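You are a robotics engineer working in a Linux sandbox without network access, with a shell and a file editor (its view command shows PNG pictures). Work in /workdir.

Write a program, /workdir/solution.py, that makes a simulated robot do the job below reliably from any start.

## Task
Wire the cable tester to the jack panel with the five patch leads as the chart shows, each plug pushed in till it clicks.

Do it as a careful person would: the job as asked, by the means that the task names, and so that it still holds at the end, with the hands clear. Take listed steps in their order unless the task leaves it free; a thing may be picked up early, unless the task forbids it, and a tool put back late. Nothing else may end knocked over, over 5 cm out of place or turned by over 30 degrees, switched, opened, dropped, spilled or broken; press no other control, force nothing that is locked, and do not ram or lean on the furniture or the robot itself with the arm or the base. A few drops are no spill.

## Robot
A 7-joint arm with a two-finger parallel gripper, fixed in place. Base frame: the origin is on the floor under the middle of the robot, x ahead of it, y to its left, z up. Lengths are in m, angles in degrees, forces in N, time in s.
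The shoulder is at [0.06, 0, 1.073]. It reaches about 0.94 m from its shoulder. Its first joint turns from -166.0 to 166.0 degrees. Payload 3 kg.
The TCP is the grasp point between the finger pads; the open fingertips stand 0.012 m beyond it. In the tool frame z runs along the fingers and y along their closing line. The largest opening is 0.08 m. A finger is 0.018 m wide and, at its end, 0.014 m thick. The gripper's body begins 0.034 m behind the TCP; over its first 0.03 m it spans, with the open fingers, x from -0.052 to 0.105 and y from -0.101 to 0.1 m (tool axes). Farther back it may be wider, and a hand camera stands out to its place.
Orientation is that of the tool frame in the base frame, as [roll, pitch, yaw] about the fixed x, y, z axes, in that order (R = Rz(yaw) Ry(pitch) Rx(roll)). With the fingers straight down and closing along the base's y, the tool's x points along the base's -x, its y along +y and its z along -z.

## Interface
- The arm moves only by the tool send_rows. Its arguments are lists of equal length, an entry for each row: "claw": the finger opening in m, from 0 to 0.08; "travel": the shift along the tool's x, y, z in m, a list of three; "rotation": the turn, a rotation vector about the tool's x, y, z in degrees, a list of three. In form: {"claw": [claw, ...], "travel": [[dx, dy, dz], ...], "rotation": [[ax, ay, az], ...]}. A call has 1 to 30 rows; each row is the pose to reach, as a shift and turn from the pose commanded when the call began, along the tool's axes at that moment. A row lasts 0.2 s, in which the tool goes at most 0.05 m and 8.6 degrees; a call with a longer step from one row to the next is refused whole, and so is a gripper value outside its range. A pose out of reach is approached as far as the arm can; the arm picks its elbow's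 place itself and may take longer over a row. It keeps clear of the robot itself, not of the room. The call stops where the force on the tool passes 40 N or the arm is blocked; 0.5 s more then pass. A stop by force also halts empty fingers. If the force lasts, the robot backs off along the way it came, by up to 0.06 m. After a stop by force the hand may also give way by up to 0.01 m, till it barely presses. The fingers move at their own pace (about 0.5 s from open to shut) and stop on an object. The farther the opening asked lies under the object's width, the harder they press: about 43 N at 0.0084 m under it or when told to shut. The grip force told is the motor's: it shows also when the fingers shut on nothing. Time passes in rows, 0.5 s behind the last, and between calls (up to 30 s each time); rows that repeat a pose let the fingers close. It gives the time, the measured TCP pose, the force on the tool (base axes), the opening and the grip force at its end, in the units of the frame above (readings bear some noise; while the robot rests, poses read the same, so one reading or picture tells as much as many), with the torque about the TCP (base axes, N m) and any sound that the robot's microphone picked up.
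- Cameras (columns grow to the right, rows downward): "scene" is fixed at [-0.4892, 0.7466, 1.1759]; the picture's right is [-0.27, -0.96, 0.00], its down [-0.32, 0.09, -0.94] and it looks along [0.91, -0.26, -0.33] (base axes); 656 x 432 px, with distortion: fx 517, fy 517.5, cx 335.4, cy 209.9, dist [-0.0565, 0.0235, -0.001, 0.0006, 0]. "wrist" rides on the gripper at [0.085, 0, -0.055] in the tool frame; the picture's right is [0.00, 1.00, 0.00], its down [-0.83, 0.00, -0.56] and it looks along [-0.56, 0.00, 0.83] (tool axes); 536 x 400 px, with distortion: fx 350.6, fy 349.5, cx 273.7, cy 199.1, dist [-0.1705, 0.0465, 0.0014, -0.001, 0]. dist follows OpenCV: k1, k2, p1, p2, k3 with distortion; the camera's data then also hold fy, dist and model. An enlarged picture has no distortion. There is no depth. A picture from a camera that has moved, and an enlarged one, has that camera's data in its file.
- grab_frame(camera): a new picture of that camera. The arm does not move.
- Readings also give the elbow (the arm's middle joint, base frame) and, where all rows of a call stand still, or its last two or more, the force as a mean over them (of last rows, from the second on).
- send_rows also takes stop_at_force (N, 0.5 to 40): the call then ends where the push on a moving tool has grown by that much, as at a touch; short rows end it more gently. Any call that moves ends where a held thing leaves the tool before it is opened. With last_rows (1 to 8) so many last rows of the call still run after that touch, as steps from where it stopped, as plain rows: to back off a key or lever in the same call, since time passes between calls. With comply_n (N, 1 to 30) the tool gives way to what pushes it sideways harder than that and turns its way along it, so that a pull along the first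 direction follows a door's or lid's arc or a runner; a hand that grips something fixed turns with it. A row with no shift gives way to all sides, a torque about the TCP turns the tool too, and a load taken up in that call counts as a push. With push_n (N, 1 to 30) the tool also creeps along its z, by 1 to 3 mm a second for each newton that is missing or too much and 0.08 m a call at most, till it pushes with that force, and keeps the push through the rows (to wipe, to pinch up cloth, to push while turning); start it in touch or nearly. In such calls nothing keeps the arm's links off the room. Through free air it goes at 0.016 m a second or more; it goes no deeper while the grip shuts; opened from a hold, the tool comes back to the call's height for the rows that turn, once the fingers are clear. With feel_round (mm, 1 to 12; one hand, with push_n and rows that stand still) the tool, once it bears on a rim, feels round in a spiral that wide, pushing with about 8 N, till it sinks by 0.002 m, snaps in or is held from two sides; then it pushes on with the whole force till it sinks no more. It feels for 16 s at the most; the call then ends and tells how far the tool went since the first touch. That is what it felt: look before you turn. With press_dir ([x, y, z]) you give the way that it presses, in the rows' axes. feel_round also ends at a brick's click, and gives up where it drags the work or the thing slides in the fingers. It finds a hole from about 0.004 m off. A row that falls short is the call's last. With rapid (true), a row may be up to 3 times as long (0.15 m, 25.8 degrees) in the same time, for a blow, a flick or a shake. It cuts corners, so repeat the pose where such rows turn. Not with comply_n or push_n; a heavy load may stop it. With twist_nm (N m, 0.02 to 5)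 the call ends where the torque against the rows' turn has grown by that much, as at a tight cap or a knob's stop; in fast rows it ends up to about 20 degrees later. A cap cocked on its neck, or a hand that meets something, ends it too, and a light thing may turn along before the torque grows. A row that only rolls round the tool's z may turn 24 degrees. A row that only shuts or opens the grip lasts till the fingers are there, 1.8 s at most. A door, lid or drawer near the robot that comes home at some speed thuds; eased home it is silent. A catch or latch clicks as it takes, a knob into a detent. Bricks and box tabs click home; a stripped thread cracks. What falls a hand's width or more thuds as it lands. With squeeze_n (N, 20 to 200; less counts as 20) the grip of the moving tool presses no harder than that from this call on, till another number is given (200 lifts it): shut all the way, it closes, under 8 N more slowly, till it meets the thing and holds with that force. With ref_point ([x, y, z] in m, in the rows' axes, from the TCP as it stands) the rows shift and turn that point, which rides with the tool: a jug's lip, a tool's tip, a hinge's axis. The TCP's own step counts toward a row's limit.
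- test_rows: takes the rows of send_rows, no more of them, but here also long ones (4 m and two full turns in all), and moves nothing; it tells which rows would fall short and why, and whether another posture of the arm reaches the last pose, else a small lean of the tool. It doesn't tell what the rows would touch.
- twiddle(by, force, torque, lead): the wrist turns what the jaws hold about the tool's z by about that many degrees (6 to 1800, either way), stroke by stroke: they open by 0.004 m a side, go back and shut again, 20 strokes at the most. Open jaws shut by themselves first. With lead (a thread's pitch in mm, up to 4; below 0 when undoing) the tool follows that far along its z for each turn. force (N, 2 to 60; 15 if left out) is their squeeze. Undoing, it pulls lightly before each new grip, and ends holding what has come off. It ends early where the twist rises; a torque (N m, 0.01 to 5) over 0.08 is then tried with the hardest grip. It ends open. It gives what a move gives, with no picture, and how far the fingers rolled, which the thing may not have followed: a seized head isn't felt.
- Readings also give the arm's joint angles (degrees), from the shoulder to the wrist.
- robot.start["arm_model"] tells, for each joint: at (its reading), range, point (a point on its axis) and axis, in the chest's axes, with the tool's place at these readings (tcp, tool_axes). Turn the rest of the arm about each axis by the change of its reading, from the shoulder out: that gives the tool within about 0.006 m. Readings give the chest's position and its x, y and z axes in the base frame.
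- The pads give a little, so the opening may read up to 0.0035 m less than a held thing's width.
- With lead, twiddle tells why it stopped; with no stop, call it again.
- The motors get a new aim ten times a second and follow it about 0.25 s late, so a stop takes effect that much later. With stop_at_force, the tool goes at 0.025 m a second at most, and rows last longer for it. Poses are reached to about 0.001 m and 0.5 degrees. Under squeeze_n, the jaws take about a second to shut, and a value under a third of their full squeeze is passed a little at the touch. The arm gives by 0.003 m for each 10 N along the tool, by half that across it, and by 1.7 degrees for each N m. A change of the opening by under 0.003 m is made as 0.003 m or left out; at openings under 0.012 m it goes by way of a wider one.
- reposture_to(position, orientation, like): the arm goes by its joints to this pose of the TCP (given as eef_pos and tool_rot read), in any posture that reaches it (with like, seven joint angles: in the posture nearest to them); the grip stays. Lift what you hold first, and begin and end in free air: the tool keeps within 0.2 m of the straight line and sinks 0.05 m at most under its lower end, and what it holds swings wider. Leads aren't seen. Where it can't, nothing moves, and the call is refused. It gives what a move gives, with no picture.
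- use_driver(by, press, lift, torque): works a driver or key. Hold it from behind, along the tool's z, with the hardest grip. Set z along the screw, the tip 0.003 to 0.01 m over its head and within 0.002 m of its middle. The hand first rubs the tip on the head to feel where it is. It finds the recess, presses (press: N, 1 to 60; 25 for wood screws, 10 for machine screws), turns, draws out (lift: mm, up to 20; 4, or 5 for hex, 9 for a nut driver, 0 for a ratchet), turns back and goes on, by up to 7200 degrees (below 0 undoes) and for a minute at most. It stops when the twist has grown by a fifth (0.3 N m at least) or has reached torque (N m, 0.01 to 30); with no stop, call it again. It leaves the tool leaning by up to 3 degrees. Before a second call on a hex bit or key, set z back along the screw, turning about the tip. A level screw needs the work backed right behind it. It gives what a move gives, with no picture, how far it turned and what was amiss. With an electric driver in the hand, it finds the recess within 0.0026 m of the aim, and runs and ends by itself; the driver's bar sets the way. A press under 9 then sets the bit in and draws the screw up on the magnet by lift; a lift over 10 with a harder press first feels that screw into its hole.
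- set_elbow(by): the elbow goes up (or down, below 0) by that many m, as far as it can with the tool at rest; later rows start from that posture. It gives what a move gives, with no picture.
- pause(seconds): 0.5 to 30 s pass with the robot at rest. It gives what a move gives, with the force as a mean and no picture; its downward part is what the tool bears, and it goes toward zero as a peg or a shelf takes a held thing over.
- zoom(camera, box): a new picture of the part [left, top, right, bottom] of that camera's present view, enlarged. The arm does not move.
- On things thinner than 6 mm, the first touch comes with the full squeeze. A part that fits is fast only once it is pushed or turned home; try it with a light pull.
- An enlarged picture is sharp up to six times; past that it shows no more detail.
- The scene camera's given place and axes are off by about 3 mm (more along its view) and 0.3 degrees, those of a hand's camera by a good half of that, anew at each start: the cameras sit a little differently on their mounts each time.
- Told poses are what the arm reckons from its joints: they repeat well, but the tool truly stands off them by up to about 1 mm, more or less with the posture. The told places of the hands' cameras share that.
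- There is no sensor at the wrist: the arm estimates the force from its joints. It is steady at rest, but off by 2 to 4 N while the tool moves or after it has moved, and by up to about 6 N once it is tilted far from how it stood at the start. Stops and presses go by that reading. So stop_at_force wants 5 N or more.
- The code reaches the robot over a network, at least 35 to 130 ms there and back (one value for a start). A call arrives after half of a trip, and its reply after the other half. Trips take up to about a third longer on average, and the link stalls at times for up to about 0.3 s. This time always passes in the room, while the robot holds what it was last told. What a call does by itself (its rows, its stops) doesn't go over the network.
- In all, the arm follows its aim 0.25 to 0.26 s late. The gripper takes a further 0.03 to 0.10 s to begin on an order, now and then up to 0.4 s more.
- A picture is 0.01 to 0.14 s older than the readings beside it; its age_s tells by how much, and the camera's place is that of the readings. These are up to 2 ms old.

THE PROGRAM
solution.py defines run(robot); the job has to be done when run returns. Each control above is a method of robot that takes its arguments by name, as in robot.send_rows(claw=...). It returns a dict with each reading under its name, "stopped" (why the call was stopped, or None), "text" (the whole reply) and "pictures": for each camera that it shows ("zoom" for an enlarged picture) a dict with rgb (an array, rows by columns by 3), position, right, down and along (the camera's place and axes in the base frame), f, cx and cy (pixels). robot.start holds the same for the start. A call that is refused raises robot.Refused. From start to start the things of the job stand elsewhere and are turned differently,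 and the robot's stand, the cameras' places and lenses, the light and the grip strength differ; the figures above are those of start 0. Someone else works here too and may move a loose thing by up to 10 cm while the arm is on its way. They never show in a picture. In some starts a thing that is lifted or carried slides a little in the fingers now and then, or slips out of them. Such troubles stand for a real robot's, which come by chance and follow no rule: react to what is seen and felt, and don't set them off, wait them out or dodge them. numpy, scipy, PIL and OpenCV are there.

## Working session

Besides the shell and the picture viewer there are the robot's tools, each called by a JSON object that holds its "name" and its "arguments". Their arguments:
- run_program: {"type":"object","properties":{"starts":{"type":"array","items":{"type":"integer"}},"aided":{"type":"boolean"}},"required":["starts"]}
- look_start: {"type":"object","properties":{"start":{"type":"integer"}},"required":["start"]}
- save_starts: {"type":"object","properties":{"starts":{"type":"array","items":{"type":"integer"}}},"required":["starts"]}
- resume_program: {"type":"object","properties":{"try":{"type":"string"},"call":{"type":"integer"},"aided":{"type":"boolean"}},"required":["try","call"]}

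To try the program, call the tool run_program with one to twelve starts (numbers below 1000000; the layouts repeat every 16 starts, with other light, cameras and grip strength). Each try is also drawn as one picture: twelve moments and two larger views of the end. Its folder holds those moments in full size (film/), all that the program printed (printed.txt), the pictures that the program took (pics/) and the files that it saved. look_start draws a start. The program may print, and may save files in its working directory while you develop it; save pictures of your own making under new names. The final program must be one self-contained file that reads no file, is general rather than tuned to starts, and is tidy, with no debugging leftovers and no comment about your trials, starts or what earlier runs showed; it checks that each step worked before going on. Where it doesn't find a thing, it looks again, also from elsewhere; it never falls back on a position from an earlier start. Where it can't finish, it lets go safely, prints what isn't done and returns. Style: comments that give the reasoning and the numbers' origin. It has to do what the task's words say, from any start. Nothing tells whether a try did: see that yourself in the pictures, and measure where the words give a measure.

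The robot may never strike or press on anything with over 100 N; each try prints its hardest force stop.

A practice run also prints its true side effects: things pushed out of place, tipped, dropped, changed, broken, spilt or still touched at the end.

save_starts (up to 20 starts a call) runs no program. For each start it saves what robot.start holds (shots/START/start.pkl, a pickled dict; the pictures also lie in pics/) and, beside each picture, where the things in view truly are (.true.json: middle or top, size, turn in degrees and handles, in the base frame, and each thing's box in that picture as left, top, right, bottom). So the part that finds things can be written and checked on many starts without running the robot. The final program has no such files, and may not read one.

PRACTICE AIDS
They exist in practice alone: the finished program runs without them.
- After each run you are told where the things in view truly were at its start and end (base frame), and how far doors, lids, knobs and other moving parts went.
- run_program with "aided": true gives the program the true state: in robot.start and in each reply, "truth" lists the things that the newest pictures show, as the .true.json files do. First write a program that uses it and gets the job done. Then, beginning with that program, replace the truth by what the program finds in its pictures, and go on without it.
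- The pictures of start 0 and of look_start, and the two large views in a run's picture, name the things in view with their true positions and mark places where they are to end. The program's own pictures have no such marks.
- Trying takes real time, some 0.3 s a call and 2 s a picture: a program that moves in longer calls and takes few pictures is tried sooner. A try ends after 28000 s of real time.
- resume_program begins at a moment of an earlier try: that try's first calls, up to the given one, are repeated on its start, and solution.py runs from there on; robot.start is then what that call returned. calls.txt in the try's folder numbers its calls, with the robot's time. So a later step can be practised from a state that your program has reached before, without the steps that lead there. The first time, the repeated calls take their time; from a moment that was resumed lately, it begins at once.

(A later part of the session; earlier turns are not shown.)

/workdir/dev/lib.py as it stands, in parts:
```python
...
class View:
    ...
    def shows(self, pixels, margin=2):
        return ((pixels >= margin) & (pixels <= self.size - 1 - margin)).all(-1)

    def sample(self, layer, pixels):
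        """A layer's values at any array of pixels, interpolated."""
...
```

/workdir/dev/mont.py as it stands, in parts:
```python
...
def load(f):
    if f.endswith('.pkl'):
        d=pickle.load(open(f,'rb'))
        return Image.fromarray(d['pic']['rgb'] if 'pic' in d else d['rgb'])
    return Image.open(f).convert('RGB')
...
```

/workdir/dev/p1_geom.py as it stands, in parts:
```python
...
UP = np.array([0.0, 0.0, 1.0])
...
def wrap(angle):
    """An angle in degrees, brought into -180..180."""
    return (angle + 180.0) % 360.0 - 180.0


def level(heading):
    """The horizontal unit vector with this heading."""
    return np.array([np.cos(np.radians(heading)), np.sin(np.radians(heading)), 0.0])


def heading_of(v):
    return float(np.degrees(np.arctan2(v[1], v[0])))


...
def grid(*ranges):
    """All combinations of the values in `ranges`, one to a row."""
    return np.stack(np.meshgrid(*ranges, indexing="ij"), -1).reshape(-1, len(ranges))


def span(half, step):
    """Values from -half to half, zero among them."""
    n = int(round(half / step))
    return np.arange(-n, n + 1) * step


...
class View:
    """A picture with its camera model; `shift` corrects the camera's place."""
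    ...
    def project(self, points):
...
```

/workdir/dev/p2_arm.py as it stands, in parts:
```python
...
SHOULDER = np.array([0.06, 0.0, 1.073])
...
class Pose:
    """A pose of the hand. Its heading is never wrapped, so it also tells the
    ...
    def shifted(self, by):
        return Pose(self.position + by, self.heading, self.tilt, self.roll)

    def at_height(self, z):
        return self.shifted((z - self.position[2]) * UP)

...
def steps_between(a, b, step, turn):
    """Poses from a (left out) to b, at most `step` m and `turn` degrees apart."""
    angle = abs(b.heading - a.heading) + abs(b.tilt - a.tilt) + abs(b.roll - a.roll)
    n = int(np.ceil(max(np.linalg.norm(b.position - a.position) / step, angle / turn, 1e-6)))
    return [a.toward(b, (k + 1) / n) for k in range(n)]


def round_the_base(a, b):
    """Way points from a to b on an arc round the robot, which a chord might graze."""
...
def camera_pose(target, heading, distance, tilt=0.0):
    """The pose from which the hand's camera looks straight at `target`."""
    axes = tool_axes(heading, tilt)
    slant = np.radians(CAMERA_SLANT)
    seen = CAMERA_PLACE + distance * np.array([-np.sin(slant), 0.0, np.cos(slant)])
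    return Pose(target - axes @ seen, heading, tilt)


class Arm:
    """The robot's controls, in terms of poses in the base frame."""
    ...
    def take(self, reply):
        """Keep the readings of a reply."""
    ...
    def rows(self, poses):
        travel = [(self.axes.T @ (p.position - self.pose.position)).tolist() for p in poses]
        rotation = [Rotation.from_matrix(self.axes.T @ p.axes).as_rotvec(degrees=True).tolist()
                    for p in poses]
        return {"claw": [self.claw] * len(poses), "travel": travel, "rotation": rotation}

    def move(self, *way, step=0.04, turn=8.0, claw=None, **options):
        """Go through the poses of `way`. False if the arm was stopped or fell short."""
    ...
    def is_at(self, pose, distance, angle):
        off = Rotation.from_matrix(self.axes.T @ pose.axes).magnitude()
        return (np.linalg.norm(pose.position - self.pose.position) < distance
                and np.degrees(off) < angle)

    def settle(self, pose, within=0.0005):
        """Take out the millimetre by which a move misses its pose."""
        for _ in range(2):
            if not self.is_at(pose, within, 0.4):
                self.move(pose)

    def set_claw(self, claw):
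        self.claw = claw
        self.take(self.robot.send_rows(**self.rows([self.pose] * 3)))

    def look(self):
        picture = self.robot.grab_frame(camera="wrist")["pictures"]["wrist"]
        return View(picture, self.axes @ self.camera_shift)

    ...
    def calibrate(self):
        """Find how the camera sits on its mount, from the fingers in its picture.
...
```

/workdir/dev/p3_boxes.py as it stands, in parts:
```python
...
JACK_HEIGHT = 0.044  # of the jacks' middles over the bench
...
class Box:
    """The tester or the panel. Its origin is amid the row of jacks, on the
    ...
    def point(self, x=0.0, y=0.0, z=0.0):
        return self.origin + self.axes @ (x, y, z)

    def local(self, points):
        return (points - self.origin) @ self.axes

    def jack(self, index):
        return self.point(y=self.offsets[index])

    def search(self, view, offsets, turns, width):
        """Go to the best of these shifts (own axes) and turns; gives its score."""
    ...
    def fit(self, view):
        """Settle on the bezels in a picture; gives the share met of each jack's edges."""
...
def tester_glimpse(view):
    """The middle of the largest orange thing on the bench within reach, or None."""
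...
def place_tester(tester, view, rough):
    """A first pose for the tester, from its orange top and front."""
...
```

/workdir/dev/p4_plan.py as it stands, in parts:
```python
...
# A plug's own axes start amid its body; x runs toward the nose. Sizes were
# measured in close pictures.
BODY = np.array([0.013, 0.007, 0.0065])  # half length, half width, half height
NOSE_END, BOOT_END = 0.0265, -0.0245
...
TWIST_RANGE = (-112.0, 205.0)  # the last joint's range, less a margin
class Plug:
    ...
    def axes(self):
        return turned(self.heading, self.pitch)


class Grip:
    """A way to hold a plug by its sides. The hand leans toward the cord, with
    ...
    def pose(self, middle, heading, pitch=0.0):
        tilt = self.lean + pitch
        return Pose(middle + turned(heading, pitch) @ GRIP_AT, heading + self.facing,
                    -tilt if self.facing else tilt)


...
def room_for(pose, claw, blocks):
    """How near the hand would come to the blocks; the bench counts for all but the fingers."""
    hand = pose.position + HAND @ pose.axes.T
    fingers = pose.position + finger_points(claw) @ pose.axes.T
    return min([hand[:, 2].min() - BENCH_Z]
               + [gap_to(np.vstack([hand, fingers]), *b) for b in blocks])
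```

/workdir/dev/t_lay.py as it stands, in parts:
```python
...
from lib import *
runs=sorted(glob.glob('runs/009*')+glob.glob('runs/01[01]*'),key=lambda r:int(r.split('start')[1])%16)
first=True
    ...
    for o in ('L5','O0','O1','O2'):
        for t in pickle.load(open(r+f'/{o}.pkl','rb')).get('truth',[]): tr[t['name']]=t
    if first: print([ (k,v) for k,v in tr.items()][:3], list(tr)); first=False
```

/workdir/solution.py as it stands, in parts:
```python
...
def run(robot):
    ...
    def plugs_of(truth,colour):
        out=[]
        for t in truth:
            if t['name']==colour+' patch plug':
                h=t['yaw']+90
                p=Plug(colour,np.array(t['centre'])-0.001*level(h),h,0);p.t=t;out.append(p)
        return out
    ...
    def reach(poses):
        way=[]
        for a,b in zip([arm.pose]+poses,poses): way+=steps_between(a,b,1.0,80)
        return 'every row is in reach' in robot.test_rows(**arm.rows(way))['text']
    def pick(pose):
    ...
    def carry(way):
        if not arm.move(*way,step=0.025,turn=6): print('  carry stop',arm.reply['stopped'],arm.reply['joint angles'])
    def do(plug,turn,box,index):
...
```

View /workdir/pics/a.png

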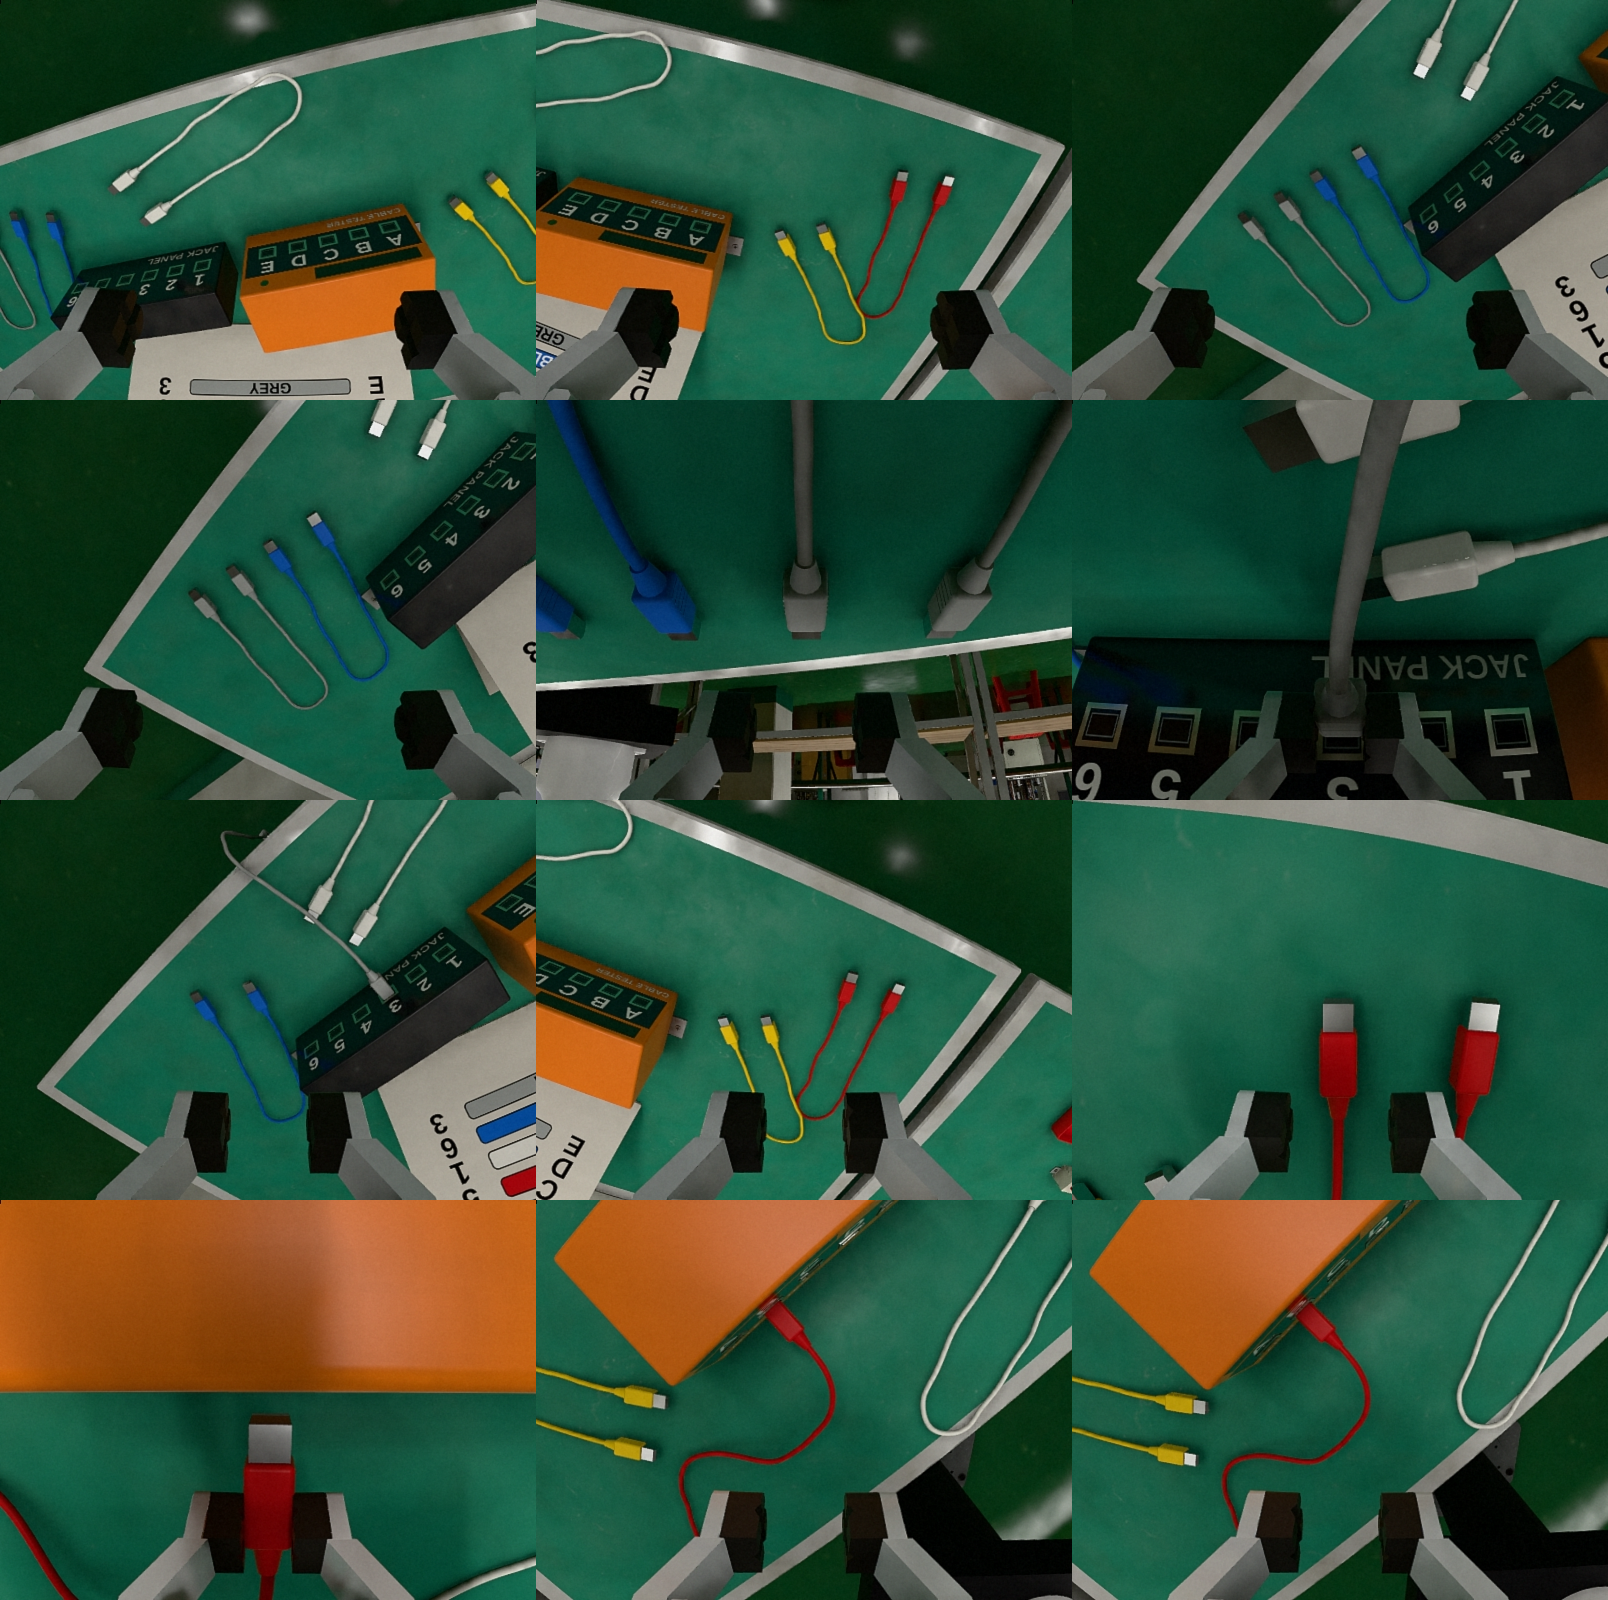

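View /workdir/runs/012_start3/film.png

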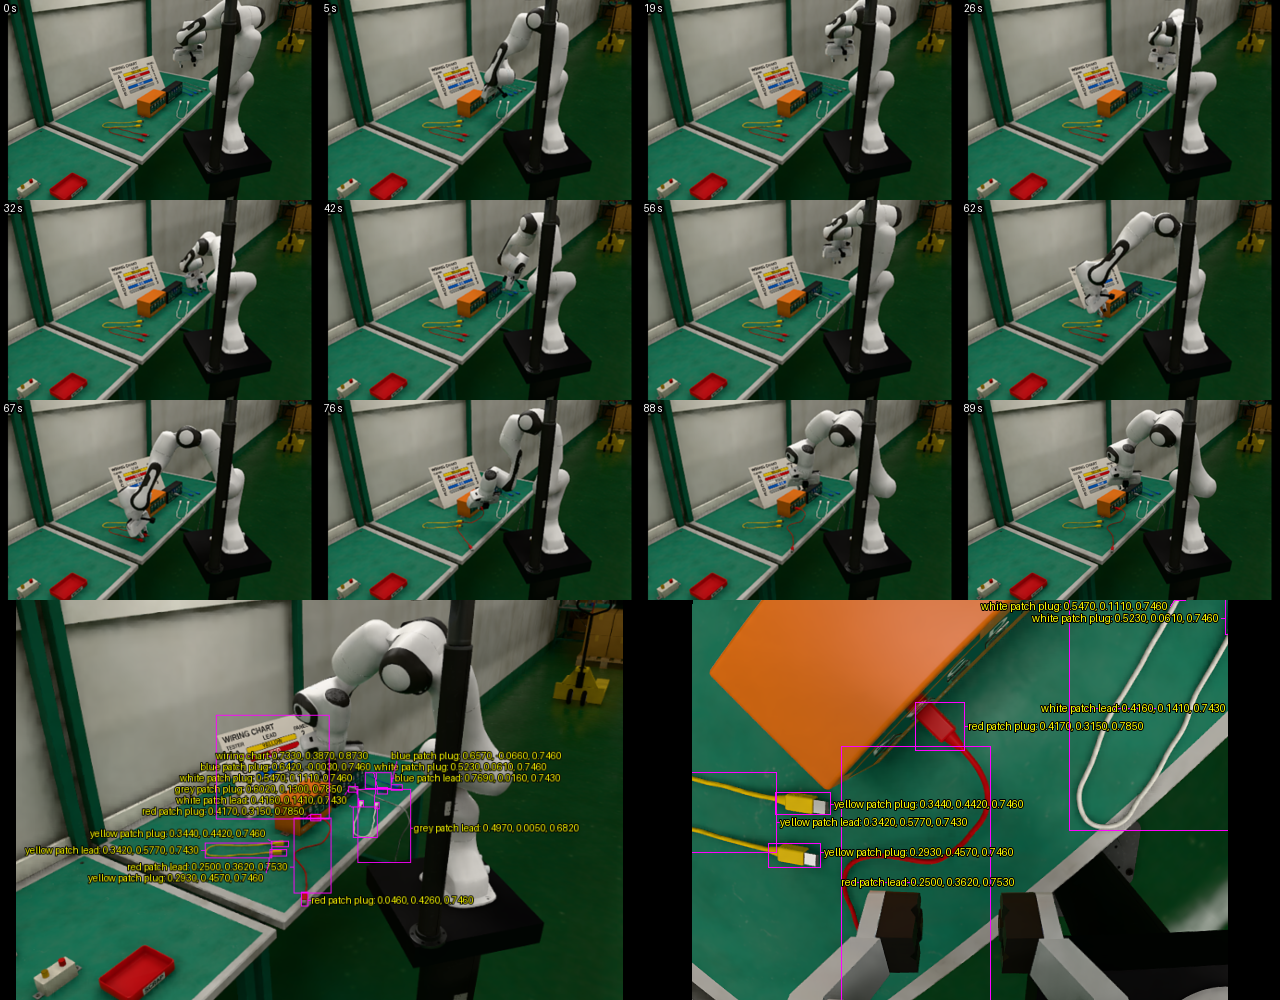

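```bash
cd /workdir && sed -n 40,64p runs/012_start3/calls.txt | cut -c1-200; python -c "
import pickle,numpy as np
s=pickle.load(open('shots/3/start.pkl','rb'))
m=s['arm_model']
print(m); print(s['joint angles'])"
```

```text
40 55.6 s grab_frame
41 59.2 s send_rows
42 59.4 s grab_frame
43 59.5 s test_rows
44 60.3 s send_rows
45 62.1 s send_rows
46 63.3 s send_rows
47 63.4 s grab_frame
48 65.4 s send_rows
49 67.1 s send_rows
50 67.9 s send_rows
51 69.3 s send_rows
52 75.6 s send_rows
53 77.8 s send_rows
54 77.9 s grab_frame
55 78.7 s send_rows
56 83.2 s send_rows
57 84.4 s send_rows
58 85.8 s send_rows
59 87.9 s send_rows
60 88.0 s grab_frame
61 88.2 s test_rows
62 88.3 s test_rows
63 89.1 s send_rows
64 89.2 s grab_frame
{'at': [11.89, -19.17, 0.21, 143.37, 0.1, 55.78, 12.12], 'range': [[-164.0, 164.0], [-99.0, 99.0], [-164.0, 164.0], [6.0, 174.0], [-164.0, 164.0], [-33.0, 179.0], [-209.0, 119.0]], 'point': [[0.06, 0.0, 0.0], [0.06, 0.0, 0.0], [-0.0416, -0.0214, 0.2985], [0.0346, -0.005, 0.3256], [0.3906, 0.071, 0.1779], [0.3906, 0.071, 0.1779], [0.4767, 0.0894, 0.071]], 'axis': [[0.0, 0.0, 1.0], [-0.206, 0.9785, 0.0], [-0.3214, -0.0677, 0.9445], [-0.2093, 0.9778, -0.0012], [0.8089, 0.1725, -0.5621], [-0.2084, 0.9781, 0.0003], [0.0003, 0.0003, -1.0]], 'slides': [False, False, False, False, False, False, False], 'tcp': [0.4767, 0.0894, -0.029], 'tool_axes': [[-1.0, 0.0017, -0.0003], [0.0017, 1.0, 0.0003], [0.0003, 0.0003, -1.0]]}
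[11.9, -19.2, 0.2, 143.4, 0.1, 55.8, 12.1]
```

```bash
cd /workdir && cat > dev/ebase.py <<'EOF'


import pickle
def keep(n,arm,v,**k):
    pickle.dump(dict(rgb=v.rgb,position=v.origin,right=v.axes[0],down=v.axes[1],along=v.axes[2],f=v.focal[0],fy=v.focal[1],cx=v.centre[0],cy=v.centre[1],dist=v.dist,tcp=arm.pose.position,axes=arm.axes,width=arm.width,**k),open(n+'.pkl','wb'))
def pull_in(p,lo=0.33,hi=0.72):
    d=(p.position-SHOULDER)*(1,1,0);r=np.linalg.norm(d)
    return p.shifted(d/r*(np.clip(r,lo,hi)-r))
CHART={'white':(2,0),'yellow':(0,1),'red':(1,4),'blue':(3,5),'grey':(4,2)}
class X:
    def __init__(s,robot):
        s.robot=robot;arm=s.arm=Arm(robot);s.n=0
        arm.calibrate()
        s.scene0=View(robot.start['pictures']['scene'])
        rough=tester_glimpse(s.scene0)
        s.go(pull_in(camera_pose(rough,heading_of(rough-SHOULDER),0.38)))
        v=arm.look()
        T=s.T=Box('tester',5,0.101,0.10,0.062);P=s.P=Box('panel',6,0.113,0.05,0.049)
        place_tester(T,v,tester_glimpse(v))
        T.search(v,grid(span(0.01,0.002),span(0.012,0.0015),[0]),span(5,1),1.0)
        T.fit(v)
        P.origin,P.heading=T.point(y=-0.244),T.heading
        for B in (T,P):
            p=Pose(B.point(-0.085,0,0.085),B.heading,15)
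            s.go(p.at_height(0.97));arm.move(p)
            B.fit(arm.look())
            arm.move(p.at_height(0.97))
        s.blocks=[(B.origin,B.axes,np.array([0,-B.half_width,-0.05]),np.array([B.depth,B.half_width,B.top])) for B in (T,P)]
    def J(s): return np.round(s.arm.reply['joint angles']).astype(int).tolist()
    def go(s,p):
        if not s.arm.move(*round_the_base(s.arm.pose,p)): print('SHORT',s.arm.reply['stopped'],s.J())
    def shot(s,tag):
        r=s.robot.grab_frame(camera='wrist');s.n+=1
        keep(f'{s.n:02d}_{tag}',s.arm,View(r['pictures']['wrist'],s.arm.axes@s.arm.camera_shift),truth=r['truth'],T=(s.T.origin,s.T.heading),P=(s.P.origin,s.P.heading))
        return r['truth']
    def scene(s,tag,points):
        px=s.scene0.project(np.array(points));c=(px.min(0)+px.max(0))/2;h=max((px.max(0)-px.min(0)).max()/2+25,60)
        box=np.clip([c[0]-h*1.3,c[1]-h,c[0]+h*1.3,c[1]+h],0,[655,431,655,431])
        r=s.robot.zoom(camera='scene',box=[int(v) for v in box]);s.n+=1
        keep(f'{s.n:02d}_{tag}',s.arm,View(r['pictures']['zoom']),truth=r['truth'],T=(s.T.origin,s.T.heading))
        return r['truth']
    def plugs_of(s,truth,colour):
        out=[]
        for t in truth:
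            if t['name']==colour+' patch plug':
                h=t['yaw']+90
                p=Plug(colour,np.array(t['centre'])-0.001*level(h),h,0);p.t=t;out.append(p)
        return out
    def survey(s,colour,y,tag):
        q=s.T.point(-0.06,y,-0.04);arm=s.arm
        if arm.pose.position[2]<0.9: arm.move(arm.pose.at_height(0.93))
        p=pull_in(camera_pose(q,heading_of(q-SHOULDER),0.42,-5))
        arm.claw=0.08
        s.go(p)
        j=s.J()
        if abs(j[2])>30 or abs(j[4])>30 or not arm.is_at(p,0.01,3):
            print('  reposture from',j)
            arm.take(s.robot.reposture_to(position=p.position.tolist(),orientation=Rotation.from_matrix(p.axes).as_euler('xyz',degrees=True).tolist(),like=[heading_of(p.position-SHOULDER),0,0,130,0,50,-p.twist]))
        return s.plugs_of(s.shot(tag),colour)
    def say(s,p): return f"{np.round(s.T.local(p.middle)*1000).astype(int)} h{wrap(p.heading-s.T.heading):.0f} t{p.t['tilt']} z{p.t['foot_top_z']}"
    def reach(s,poses):
        way=[]
        for a,b in zip([s.arm.pose]+poses,poses): way+=steps_between(a,b,1.0,80)
        return 'every row is in reach' in s.robot.test_rows(**s.arm.rows(way))['text']
    def pick(s,pose):
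        arm=s.arm
        arm.move(arm.pose.at_height(max(0.92,arm.pose.position[2])))
        arm.claw=0.03
        s.go(pose.at_height(0.90))
        arm.move(pose.shifted(0.04*UP))
        arm.move(pose.shifted(0.005*UP),stop_at_force=10)
        arm.move(pose.shifted(-0.006*UP),step=0.002,stop_at_force=6)
        z=arm.pose.position[2]
        arm.move(pose.at_height(z+0.002))
        arm.set_claw(0.0)
        if abs(z-0.7553)>0.001 or abs(arm.width-0.0137)>0.0003: print('  touch',round(z,4),'w',arm.width)
        return arm.pose.position[2]-pose.position[2]
    def carry(s,way,**k):
        if not s.arm.move(*way,step=k.get('step',0.025),turn=6): print('  carry stop',s.arm.reply['stopped'],s.J())
    def at(s,g,x,y,z,h):
        """hand pose that puts the plug's middle at tester-frame x,y, height z over the bench, heading h rel. to faces"""
        return g.pose(s.T.point(x,y,z-JACK_HEIGHT),s.T.heading+h)
    def insert(s,g,box,index,rise):
        arm=s.arm;jack=box.jack(index)
        b=g.pose(jack-(NOSE_END+0.004)*level(box.heading),box.heading).shifted(rise*UP)
        s.carry([b.shifted(-0.012*level(box.heading))])
        arm.move(b);arm.settle(b)
        r=s.robot.send_rows(**arm.rows([arm.pose]*3),push_n=25,feel_round=4,press_dir=(arm.axes.T@level(box.heading)).tolist())
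        arm.take(r)
        print('  ins','snap' in r['text'],np.round(box.axes.T@(arm.pose.position-jack)*1000,1),s.J())
        arm.set_claw(0.024)
        arm.move(arm.pose.shifted(-0.03*arm.axes[:,2]),arm.pose.shifted(-0.03*arm.axes[:,2]).at_height(0.92))
EOF
cat > dev/e7.py <<'EOF'
def run(robot):
    x=X(robot);T=x.T;arm=x.arm
    ps=x.survey('red',0.25,'red')
    h=ps[0].heading
    ps.sort(key=lambda p:(p.middle@level(h+90)))   # right plug first
    p=ps[0];g=Grip(0,25)
    hh=180+wrap(p.heading-T.heading-180)
    rise=x.pick(g.pose(p.middle,T.heading+hh))
    def tell(tag):
        t=x.scene(tag,[arm.pose.position,arm.pose.position*(1,1,0)+(0,0,0.72),T.point(-0.1,0.35,-0.04),T.point(-0.1,0,-0.04)])
        print(tag,[x.say(q) for q in x.plugs_of(t,'red')])
    for z in (0.15,0.3,0.47):
        x.carry([x.at(g,-0.05,0.3,z,hh)]);tell(f'up{z}')
    x.carry([x.at(g,-0.1,0.2,0.47,-90)]);robot.pause(seconds=2);tell('turned')
    for y,z in ((0.17,0.40),(0.13,0.35),(0.07,0.30),(0.0,0.23),(-0.1,0.14)):
        x.carry([x.at(g,-0.1,y,z,-90)]);tell(f'lay{z}')
    x.carry([x.at(g,-0.06,-0.19,0.09,0)]);tell('end')
    x.insert(g,x.P,1,rise)
    print([x.say(q) for q in x.survey('red',0.0,'after')])
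EOF
cat > mk.sh <<'EOF'
#!/bin/sh
cd /workdir; cat dev/p1_geom.py dev/p2_arm.py dev/p3_boxes.py dev/p4_plan.py dev/ebase.py dev/$1.py > solution.py
EOF
chmod +x mk.sh; ./mk.sh e7
```

```text
(no output)
```

{"name": "run_program", "arguments": {"starts": [3], "aided": true}}

```text
start 3: the program ran to its end; ended at 77 s after 51 calls; force stops 0; side effects: none; picture: runs/013_start3/film.png
truly, at the start (base frame, m): red patch lead middle [0.245, 0.556, 0.743]; red patch plug middle [0.186, 0.438, 0.746], turned 144.0 degrees; red patch plug middle [0.141, 0.47, 0.746], turned 139.0 degrees; yellow patch lead middle [0.343, 0.578, 0.744]; yellow patch plug middle [0.344, 0.442, 0.746], turned 172.0 degrees; yellow patch plug middle [0.294, 0.459, 0.746], turned 171.0 degrees; white patch lead middle [0.416, 0.141, 0.743]; white patch plug middle [0.547, 0.111, 0.746], turned -115.0 degrees; white patch plug middle [0.523, 0.061, 0.746], turned -115.0 degrees; blue patch lead middle [0.774, 0.028, 0.743]; blue patch plug middle [0.67, -0.052, 0.746], turned 119.0 degrees; blue patch plug middle [0.643, -0.003, 0.746], turned 119.0 degrees; grey patch lead middle [0.824, -0.06, 0.743]; grey patch plug middle [0.722, -0.147, 0.746], turned 118.0 degrees; grey patch plug middle [0.696, -0.097, 0.746], turned 118.0 degrees; wiring chart middle [0.733, 0.387, 0.873], turned -59.0 degrees
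truly, at the end (base frame, m): red patch lead middle [0.4, 0.147, 0.753]; red patch plug middle [0.3, 0.32, 0.746], turned 20.0 degrees; red patch plug middle [0.577, 0.155, 0.786], turned -45.0 degrees; yellow patch lead middle [0.345, 0.578, 0.743]; yellow patch plug middle [0.344, 0.442, 0.746], turned 172.0 degrees; yellow patch plug middle [0.294, 0.459, 0.746], turned 171.0 degrees; white patch lead middle [0.416, 0.141, 0.743]; white patch plug middle [0.547, 0.111, 0.746], turned -115.0 degrees; white patch plug middle [0.523, 0.06, 0.746], turned -115.0 degrees; blue patch lead middle [0.774, 0.028, 0.743]; blue patch plug middle [0.67, -0.052, 0.746], turned 119.0 degrees; blue patch plug middle [0.643, -0.003, 0.746], turned 119.0 degrees; grey patch lead middle [0.824, -0.06, 0.743]; grey patch plug middle [0.722, -0.147, 0.746], turned 118.0 degrees; grey patch plug middle [0.696, -0.097, 0.746], turned 118.0 degrees
up0.15 ['[-89 279 -34] h-177 t90 z[0.74, 0.759]', '[-48 300 104] h-175 t90 z[0.882, 0.895]']
up0.3 ['[-94 273 -29] h-87 t67 z[0.738, 0.771]', '[-50 300 254] h-175 t90 z[1.031, 1.044]']
up0.47 ['[148 312  33] h11 t20 z[0.791, 0.844]', '[-50 300 425] h-175 t90 z[1.202, 1.215]']
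turned ['[-92 284   8] h83 t3 z[0.766, 0.818]', '[-100  202  425] h-89 t90 z[1.203, 1.216]']
lay0.4 ['[-94 285 -18] h80 t7 z[0.74, 0.792]', '[-99 170 354] h-89 t90 z[1.131, 1.145]']
lay0.35 ['[-102  280  -19] h74 t29 z[0.738, 0.792]', '[-100  131  305] h-89 t90 z[1.082, 1.095]']
lay0.3 ['[-93 274 -32] h173 t75 z[0.738, 0.765]', '[-100   72  254] h-89 t90 z[1.032, 1.045]']
lay0.23 ['[-93 273 -37] h144 t90 z[0.74, 0.755]', '[-100    2  185] h-89 t90 z[0.962, 0.975]']
lay0.14 ['[-89 270 -36] h176 t89 z[0.74, 0.755]', '[-99 -99  95] h-89 t90 z[0.872, 0.885]']
end ['[-88 150 -37] h65 t90 z[0.74, 0.753]', '[ -62 -190   45] h-0 t90 z[0.822, 0.836]']
  ins True [-19.4  -0.6  11.7] [-149, -40, 148, 120, -94, -33, 65]
SHORT None [-158, -20, 164, 115, -146, -33, 116]
  reposture from [-158, -20, 164, 115, -146, -33, 116]
['[-93 121 -38] h66 t90 z[0.74, 0.753]', '[ -10 -190    2] h1 t89 z[0.778, 0.793]']
```

```bash
cd /workdir && cat > dev/mont.py <<'EOF'
import sys,pickle,numpy as np
from PIL import Image,ImageDraw
def load(f):
    if f.endswith('.pkl'):
        d=pickle.load(open(f,'rb'))
        return Image.fromarray(d['pic']['rgb'] if 'pic' in d else d['rgb'])
    return Image.open(f).convert('RGB')
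out=sys.argv[1]; cols=int(sys.argv[2]); fs=sys.argv[3:]; ims=[load(f) for f in fs]
w,h=(536,400) if cols<=3 else (1600//cols,1200//cols)
M=Image.new('RGB',(w*cols,h*((len(ims)+cols-1)//cols)))
for k,i in enumerate(ims):
    i.thumbnail((w,h));ImageDraw.Draw(i).text((3,3),'/'.join(fs[k].split('/')[-2:])[-34:],fill=(255,0,255)); M.paste(i,((k%cols)*w,(k//cols)*h))
M.save(out); print(M.size)
EOF
python dev/mont.py pics/a.png 4 runs/013_start3/[01]*.pkl
```

```text
(1600, 900)
```

View /workdir/pics/a.png

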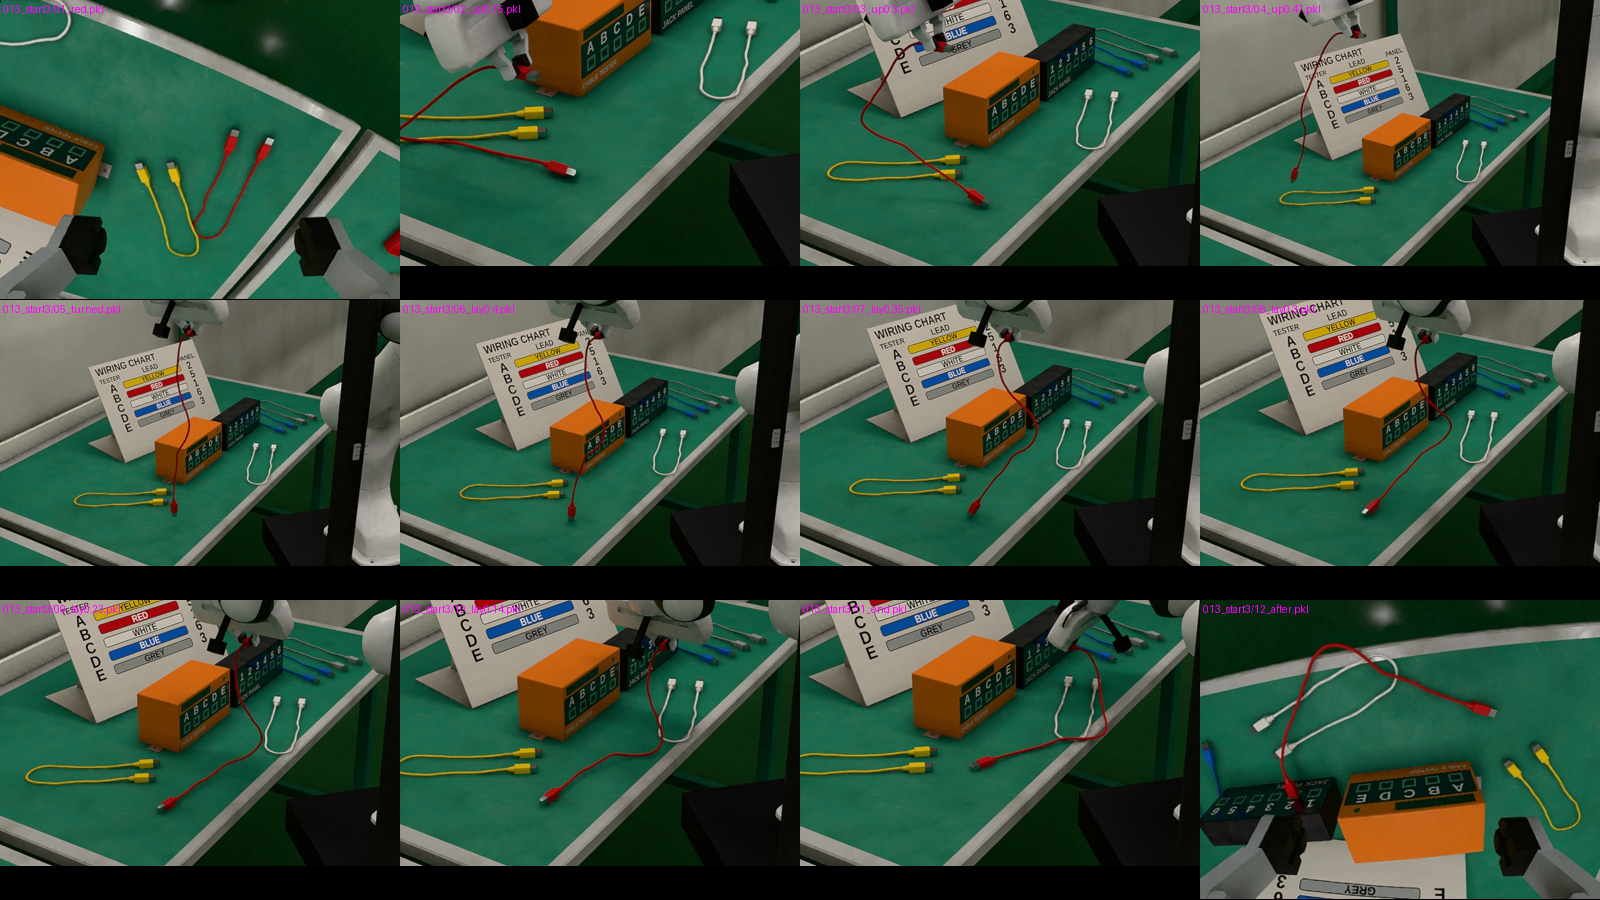

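```bash
cd /workdir
cat > dev/t_map.py <<'EOF'
import sys,pickle,glob;sys.path.insert(0,'dev')
from lib import *
runs=sorted(glob.glob('runs/009*')+glob.glob('runs/01[01]*'),key=lambda r:int(r.split('start')[1])%16)
tiles=[]
for r in runs:
    d=pickle.load(open(r+'/L3.pkl','rb'));T=Box('t',5,.1,.1,.06);T.origin,T.heading=d['origin'],d['heading']
    xs=np.arange(0.30,-0.25,-0.0025);ys=np.arange(0.56,-0.76,-0.0025)
    G=grid(xs,ys,[-0.04]);W=(T.origin+G@T.axes.T).reshape(len(xs),len(ys),3)
    out=np.zeros(W.shape);best=np.full(W.shape[:2],9e9)
    for o in ('O0','O1','O2'):
        v=View(pickle.load(open(r+f'/{o}.pkl','rb')));px=v.project(W)
        c=np.linalg.norm((px-v.centre)/(1,1),axis=-1)+1000*((px[...,1]>280)&((px[...,0]<160)|(px[...,0]>385)))
        c[~v.shows(px)]=9e9;m=c<best;out[m]=v.sample(v.colour,px)[m];best=np.minimum(best,c)
    out=np.clip(out*1.2,0,255).astype(np.uint8).copy()
    for y in np.arange(-0.7,0.55,0.1): cv2.line(out,(int((0.56-y)/0.0025),210),(int((0.56-y)/0.0025),219),(255,0,255),2 if abs(y)<0.01 else 1)
    s=T.local(SHOULDER);cv2.putText(out,f"{int(r.split('start')[1])%16} sh {s[0]:.2f},{s[1]:.2f}",(3,14),0,0.5,(255,0,255),1)
    tiles.append(out)
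tiles+=[tiles[0]*0]*2
cv2.imwrite('pics/a.png',np.vstack([np.hstack(tiles[k:k+3]) for k in range(0,18,3)])[...,::-1])
EOF
python dev/t_map.py
```

```text
(no output)
```

View /workdir/pics/a.png

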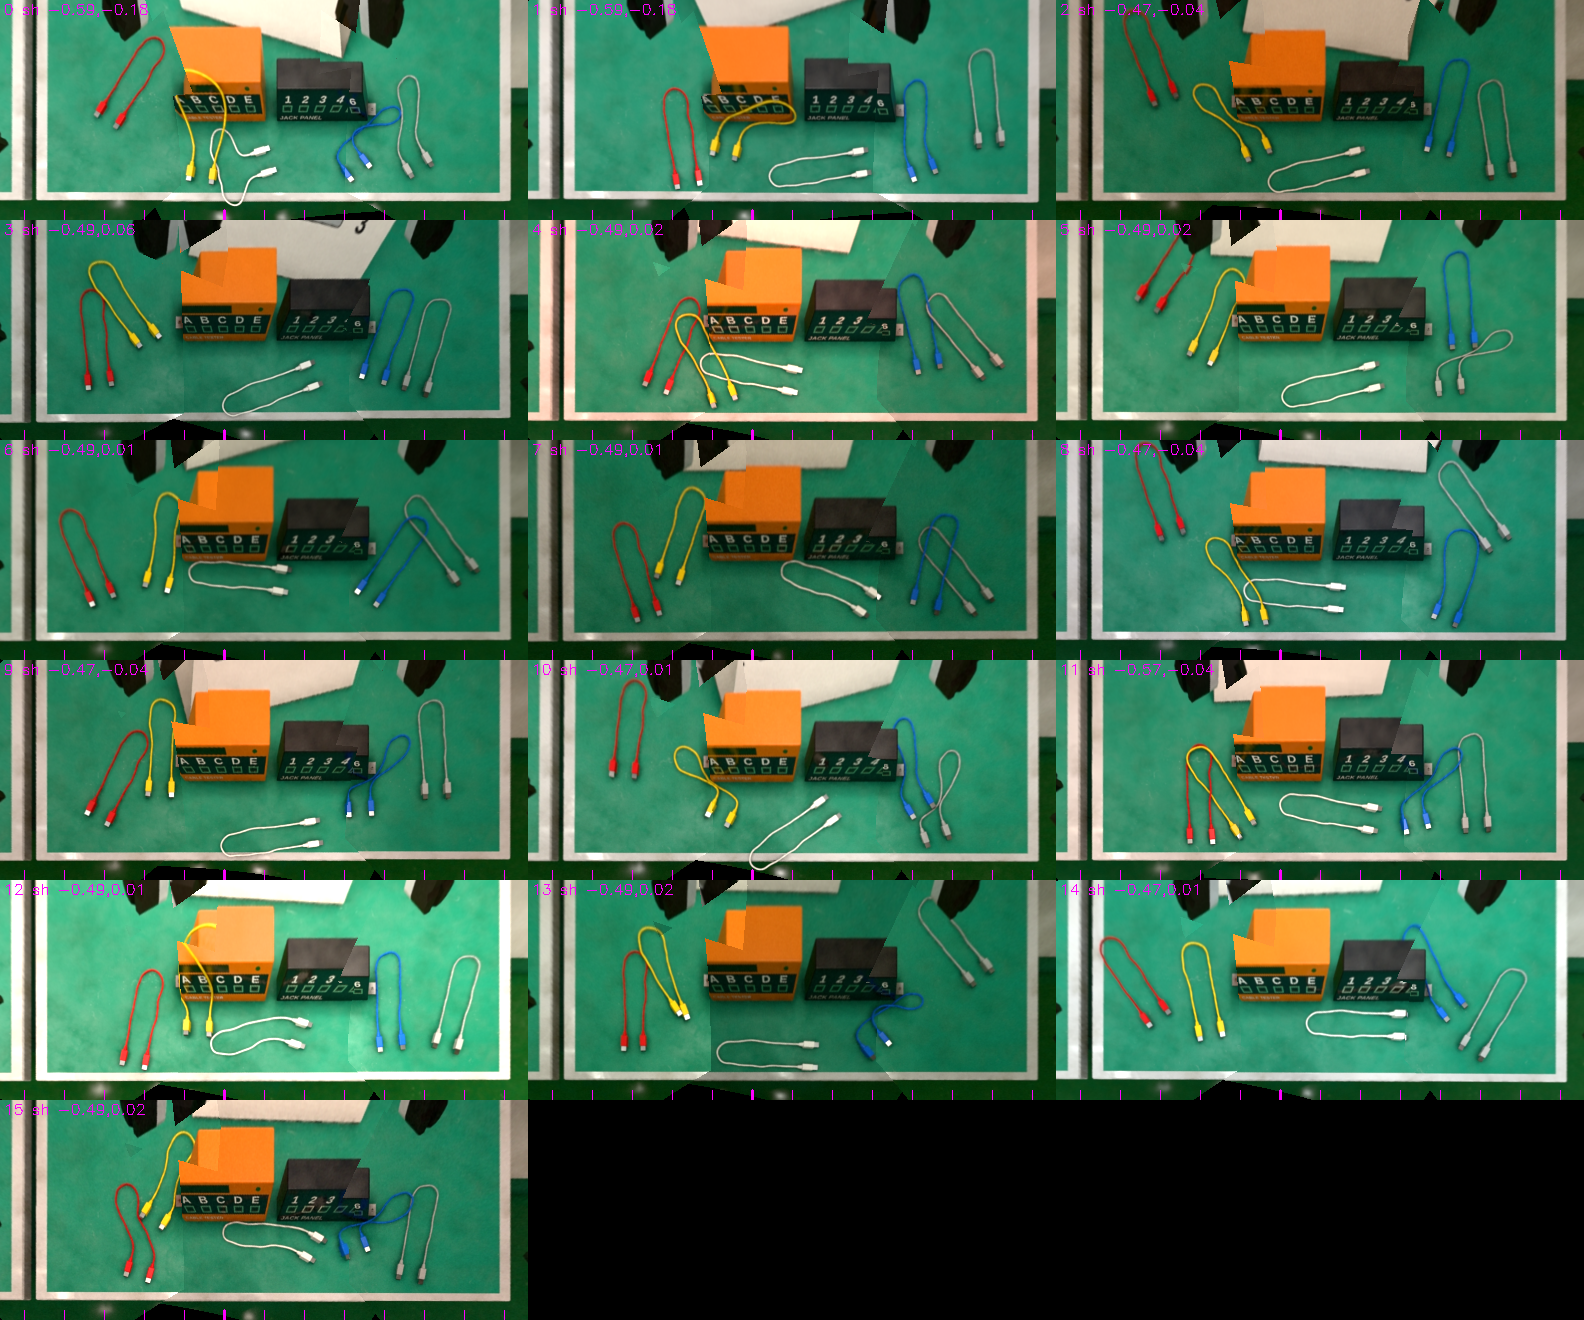

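```bash
cd /workdir && cat > dev/e8.py <<'EOF'
def run(robot):
    x=X(robot);T=x.T;P=x.P;arm=x.arm
    def choose(plug,near=None):
        for skew in (0,15,-15,30,-30,45,-45,60,-60):
            for facing in (0,180):
                g=Grip(facing,25);a=g.pose(plug.middle,plug.heading+skew)
                a.heading+=wrap(a.twist-45)+45-a.twist
                if not TWIST_RANGE[0]<a.twist<TWIST_RANGE[1]: continue
                claw=0.014/np.cos(np.radians(skew))+0.018*abs(np.tan(np.radians(skew)))+0.016
                if room_for(a,claw,x.blocks)<0.006: continue
                if not x.reach([a.at_height(0.9),a]): continue
                print('  grip',facing,skew,'twist',round(a.twist))
                return g,a,claw
        print('  NO GRIP');return None
    def pick(pose,claw):
        arm.claw=claw
        x.go(pose.at_height(0.92))
        arm.move(pose.shifted(0.03*UP))
        arm.move(pose.shifted(0.005*UP),stop_at_force=10)
        arm.move(pose.shifted(-0.006*UP),step=0.002,stop_at_force=6)
        z=arm.pose.position[2]
        arm.move(pose.at_height(z+0.002))
        arm.set_claw(0.0)
        if abs(z-0.7553)>0.001 or abs(arm.width-0.0137)>0.0003: print('  touch',round(z,4),'w',arm.width)
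        return arm.pose.position[2]-pose.position[2]
    def at(g,xx,y,z,h,pitch=0): return g.pose(T.point(xx,y,z-JACK_HEIGHT),T.heading+h,pitch)
    def inhand(g,colour,box,index,rise):
        want=box.jack(index)-(NOSE_END+0.016)*level(box.heading)
        x.carry([g.pose(want,box.heading).shifted(rise*UP)])
        ps=x.plugs_of(x.shot('pre'),colour)
        if ps:
            q=min(ps,key=lambda p:np.linalg.norm(p.middle-want));print('  in hand',np.round(box.axes.T@(q.middle-want)*1000,1),q.t['tilt'],'w',arm.width)
    plan=(('white',-0.05,-1,T,0.24),('yellow',0.18,1,P,0.34),('blue',-0.4,-1,T,0.34),('grey',-0.45,-1,T,0.38),('red',0.25,1,T,0.32))
    for colour,y,side,box,chord in plan:
        ps=x.survey(colour,y,colour)
        print(colour,[x.say(p) for p in ps])
        if len(ps)!=2: continue
        h=ps[0].heading
        ps.sort(key=lambda p:side*(p.middle@level(h+90)))
        c=choose(ps[0])
        if not c: continue
        g,a,claw=c;rise=pick(a,claw)
        index=CHART[colour][box is P];yj=T.local(box.jack(index))[1]
        h0=arm.pose.heading-g.facing-T.heading;l=T.local(arm.pose.position)
        hl=-55*side;yl=yj+side*chord;xl=-0.125
        off=0.085*level(hl)
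        x.carry([at(g,l[0],l[1],0.1,h0),at(g,l[0],l[1],0.2,h0,-25),at(g,l[0],l[1],0.5,h0,-25)])
        x.carry([at(g,xl+off[0],yl+off[1],0.5,hl,-25)])
        robot.pause(seconds=2)
        t=x.scene('hang',[arm.pose.position,T.point(-0.1,yl,-0.04)]);print('  hang',[x.say(q) for q in x.plugs_of(t,colour)],'want',round(yl,3),x.J())
        y1=yl+off[1]
        x.carry([at(g,xl+off[0],y1,0.42,hl,-25),at(g,-0.08,y1+0.55*(yj-y1),0.28,hl,-25),at(g,-0.07,yj,0.16,hl*0.6,-15),at(g,-0.05,yj,0.09,0,0)])
        inhand(g,colour,box,index,rise)
        x.insert(g,box,index,rise)
        qs=x.survey(colour,yj+side*0.2,colour+'1')
        qs=[p for p in qs if np.linalg.norm(p.middle-box.jack(index))>0.025]
        print(' then',[x.say(p) for p in qs])
        if len(qs)!=1: continue
        c=choose(qs[0])
        if not c: continue
        g,a,claw=c;rise=pick(a,claw)
        box=P if box is T else T
        index=CHART[colour][box is P];yj=T.local(box.jack(index))[1]
        h0=arm.pose.heading-g.facing-T.heading;l=T.local(arm.pose.position)
        x.carry([at(g,l[0],l[1],0.11,h0),at(g,-0.06,(l[1]+yj)/2,0.13,0),at(g,-0.05,yj,0.11,0)])
        inhand(g,colour,box,index,rise)
        x.insert(g,box,index,rise)
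    x.survey('red',-0.12,'end')
EOF
./mk.sh e8
```

```text
(no output)
```

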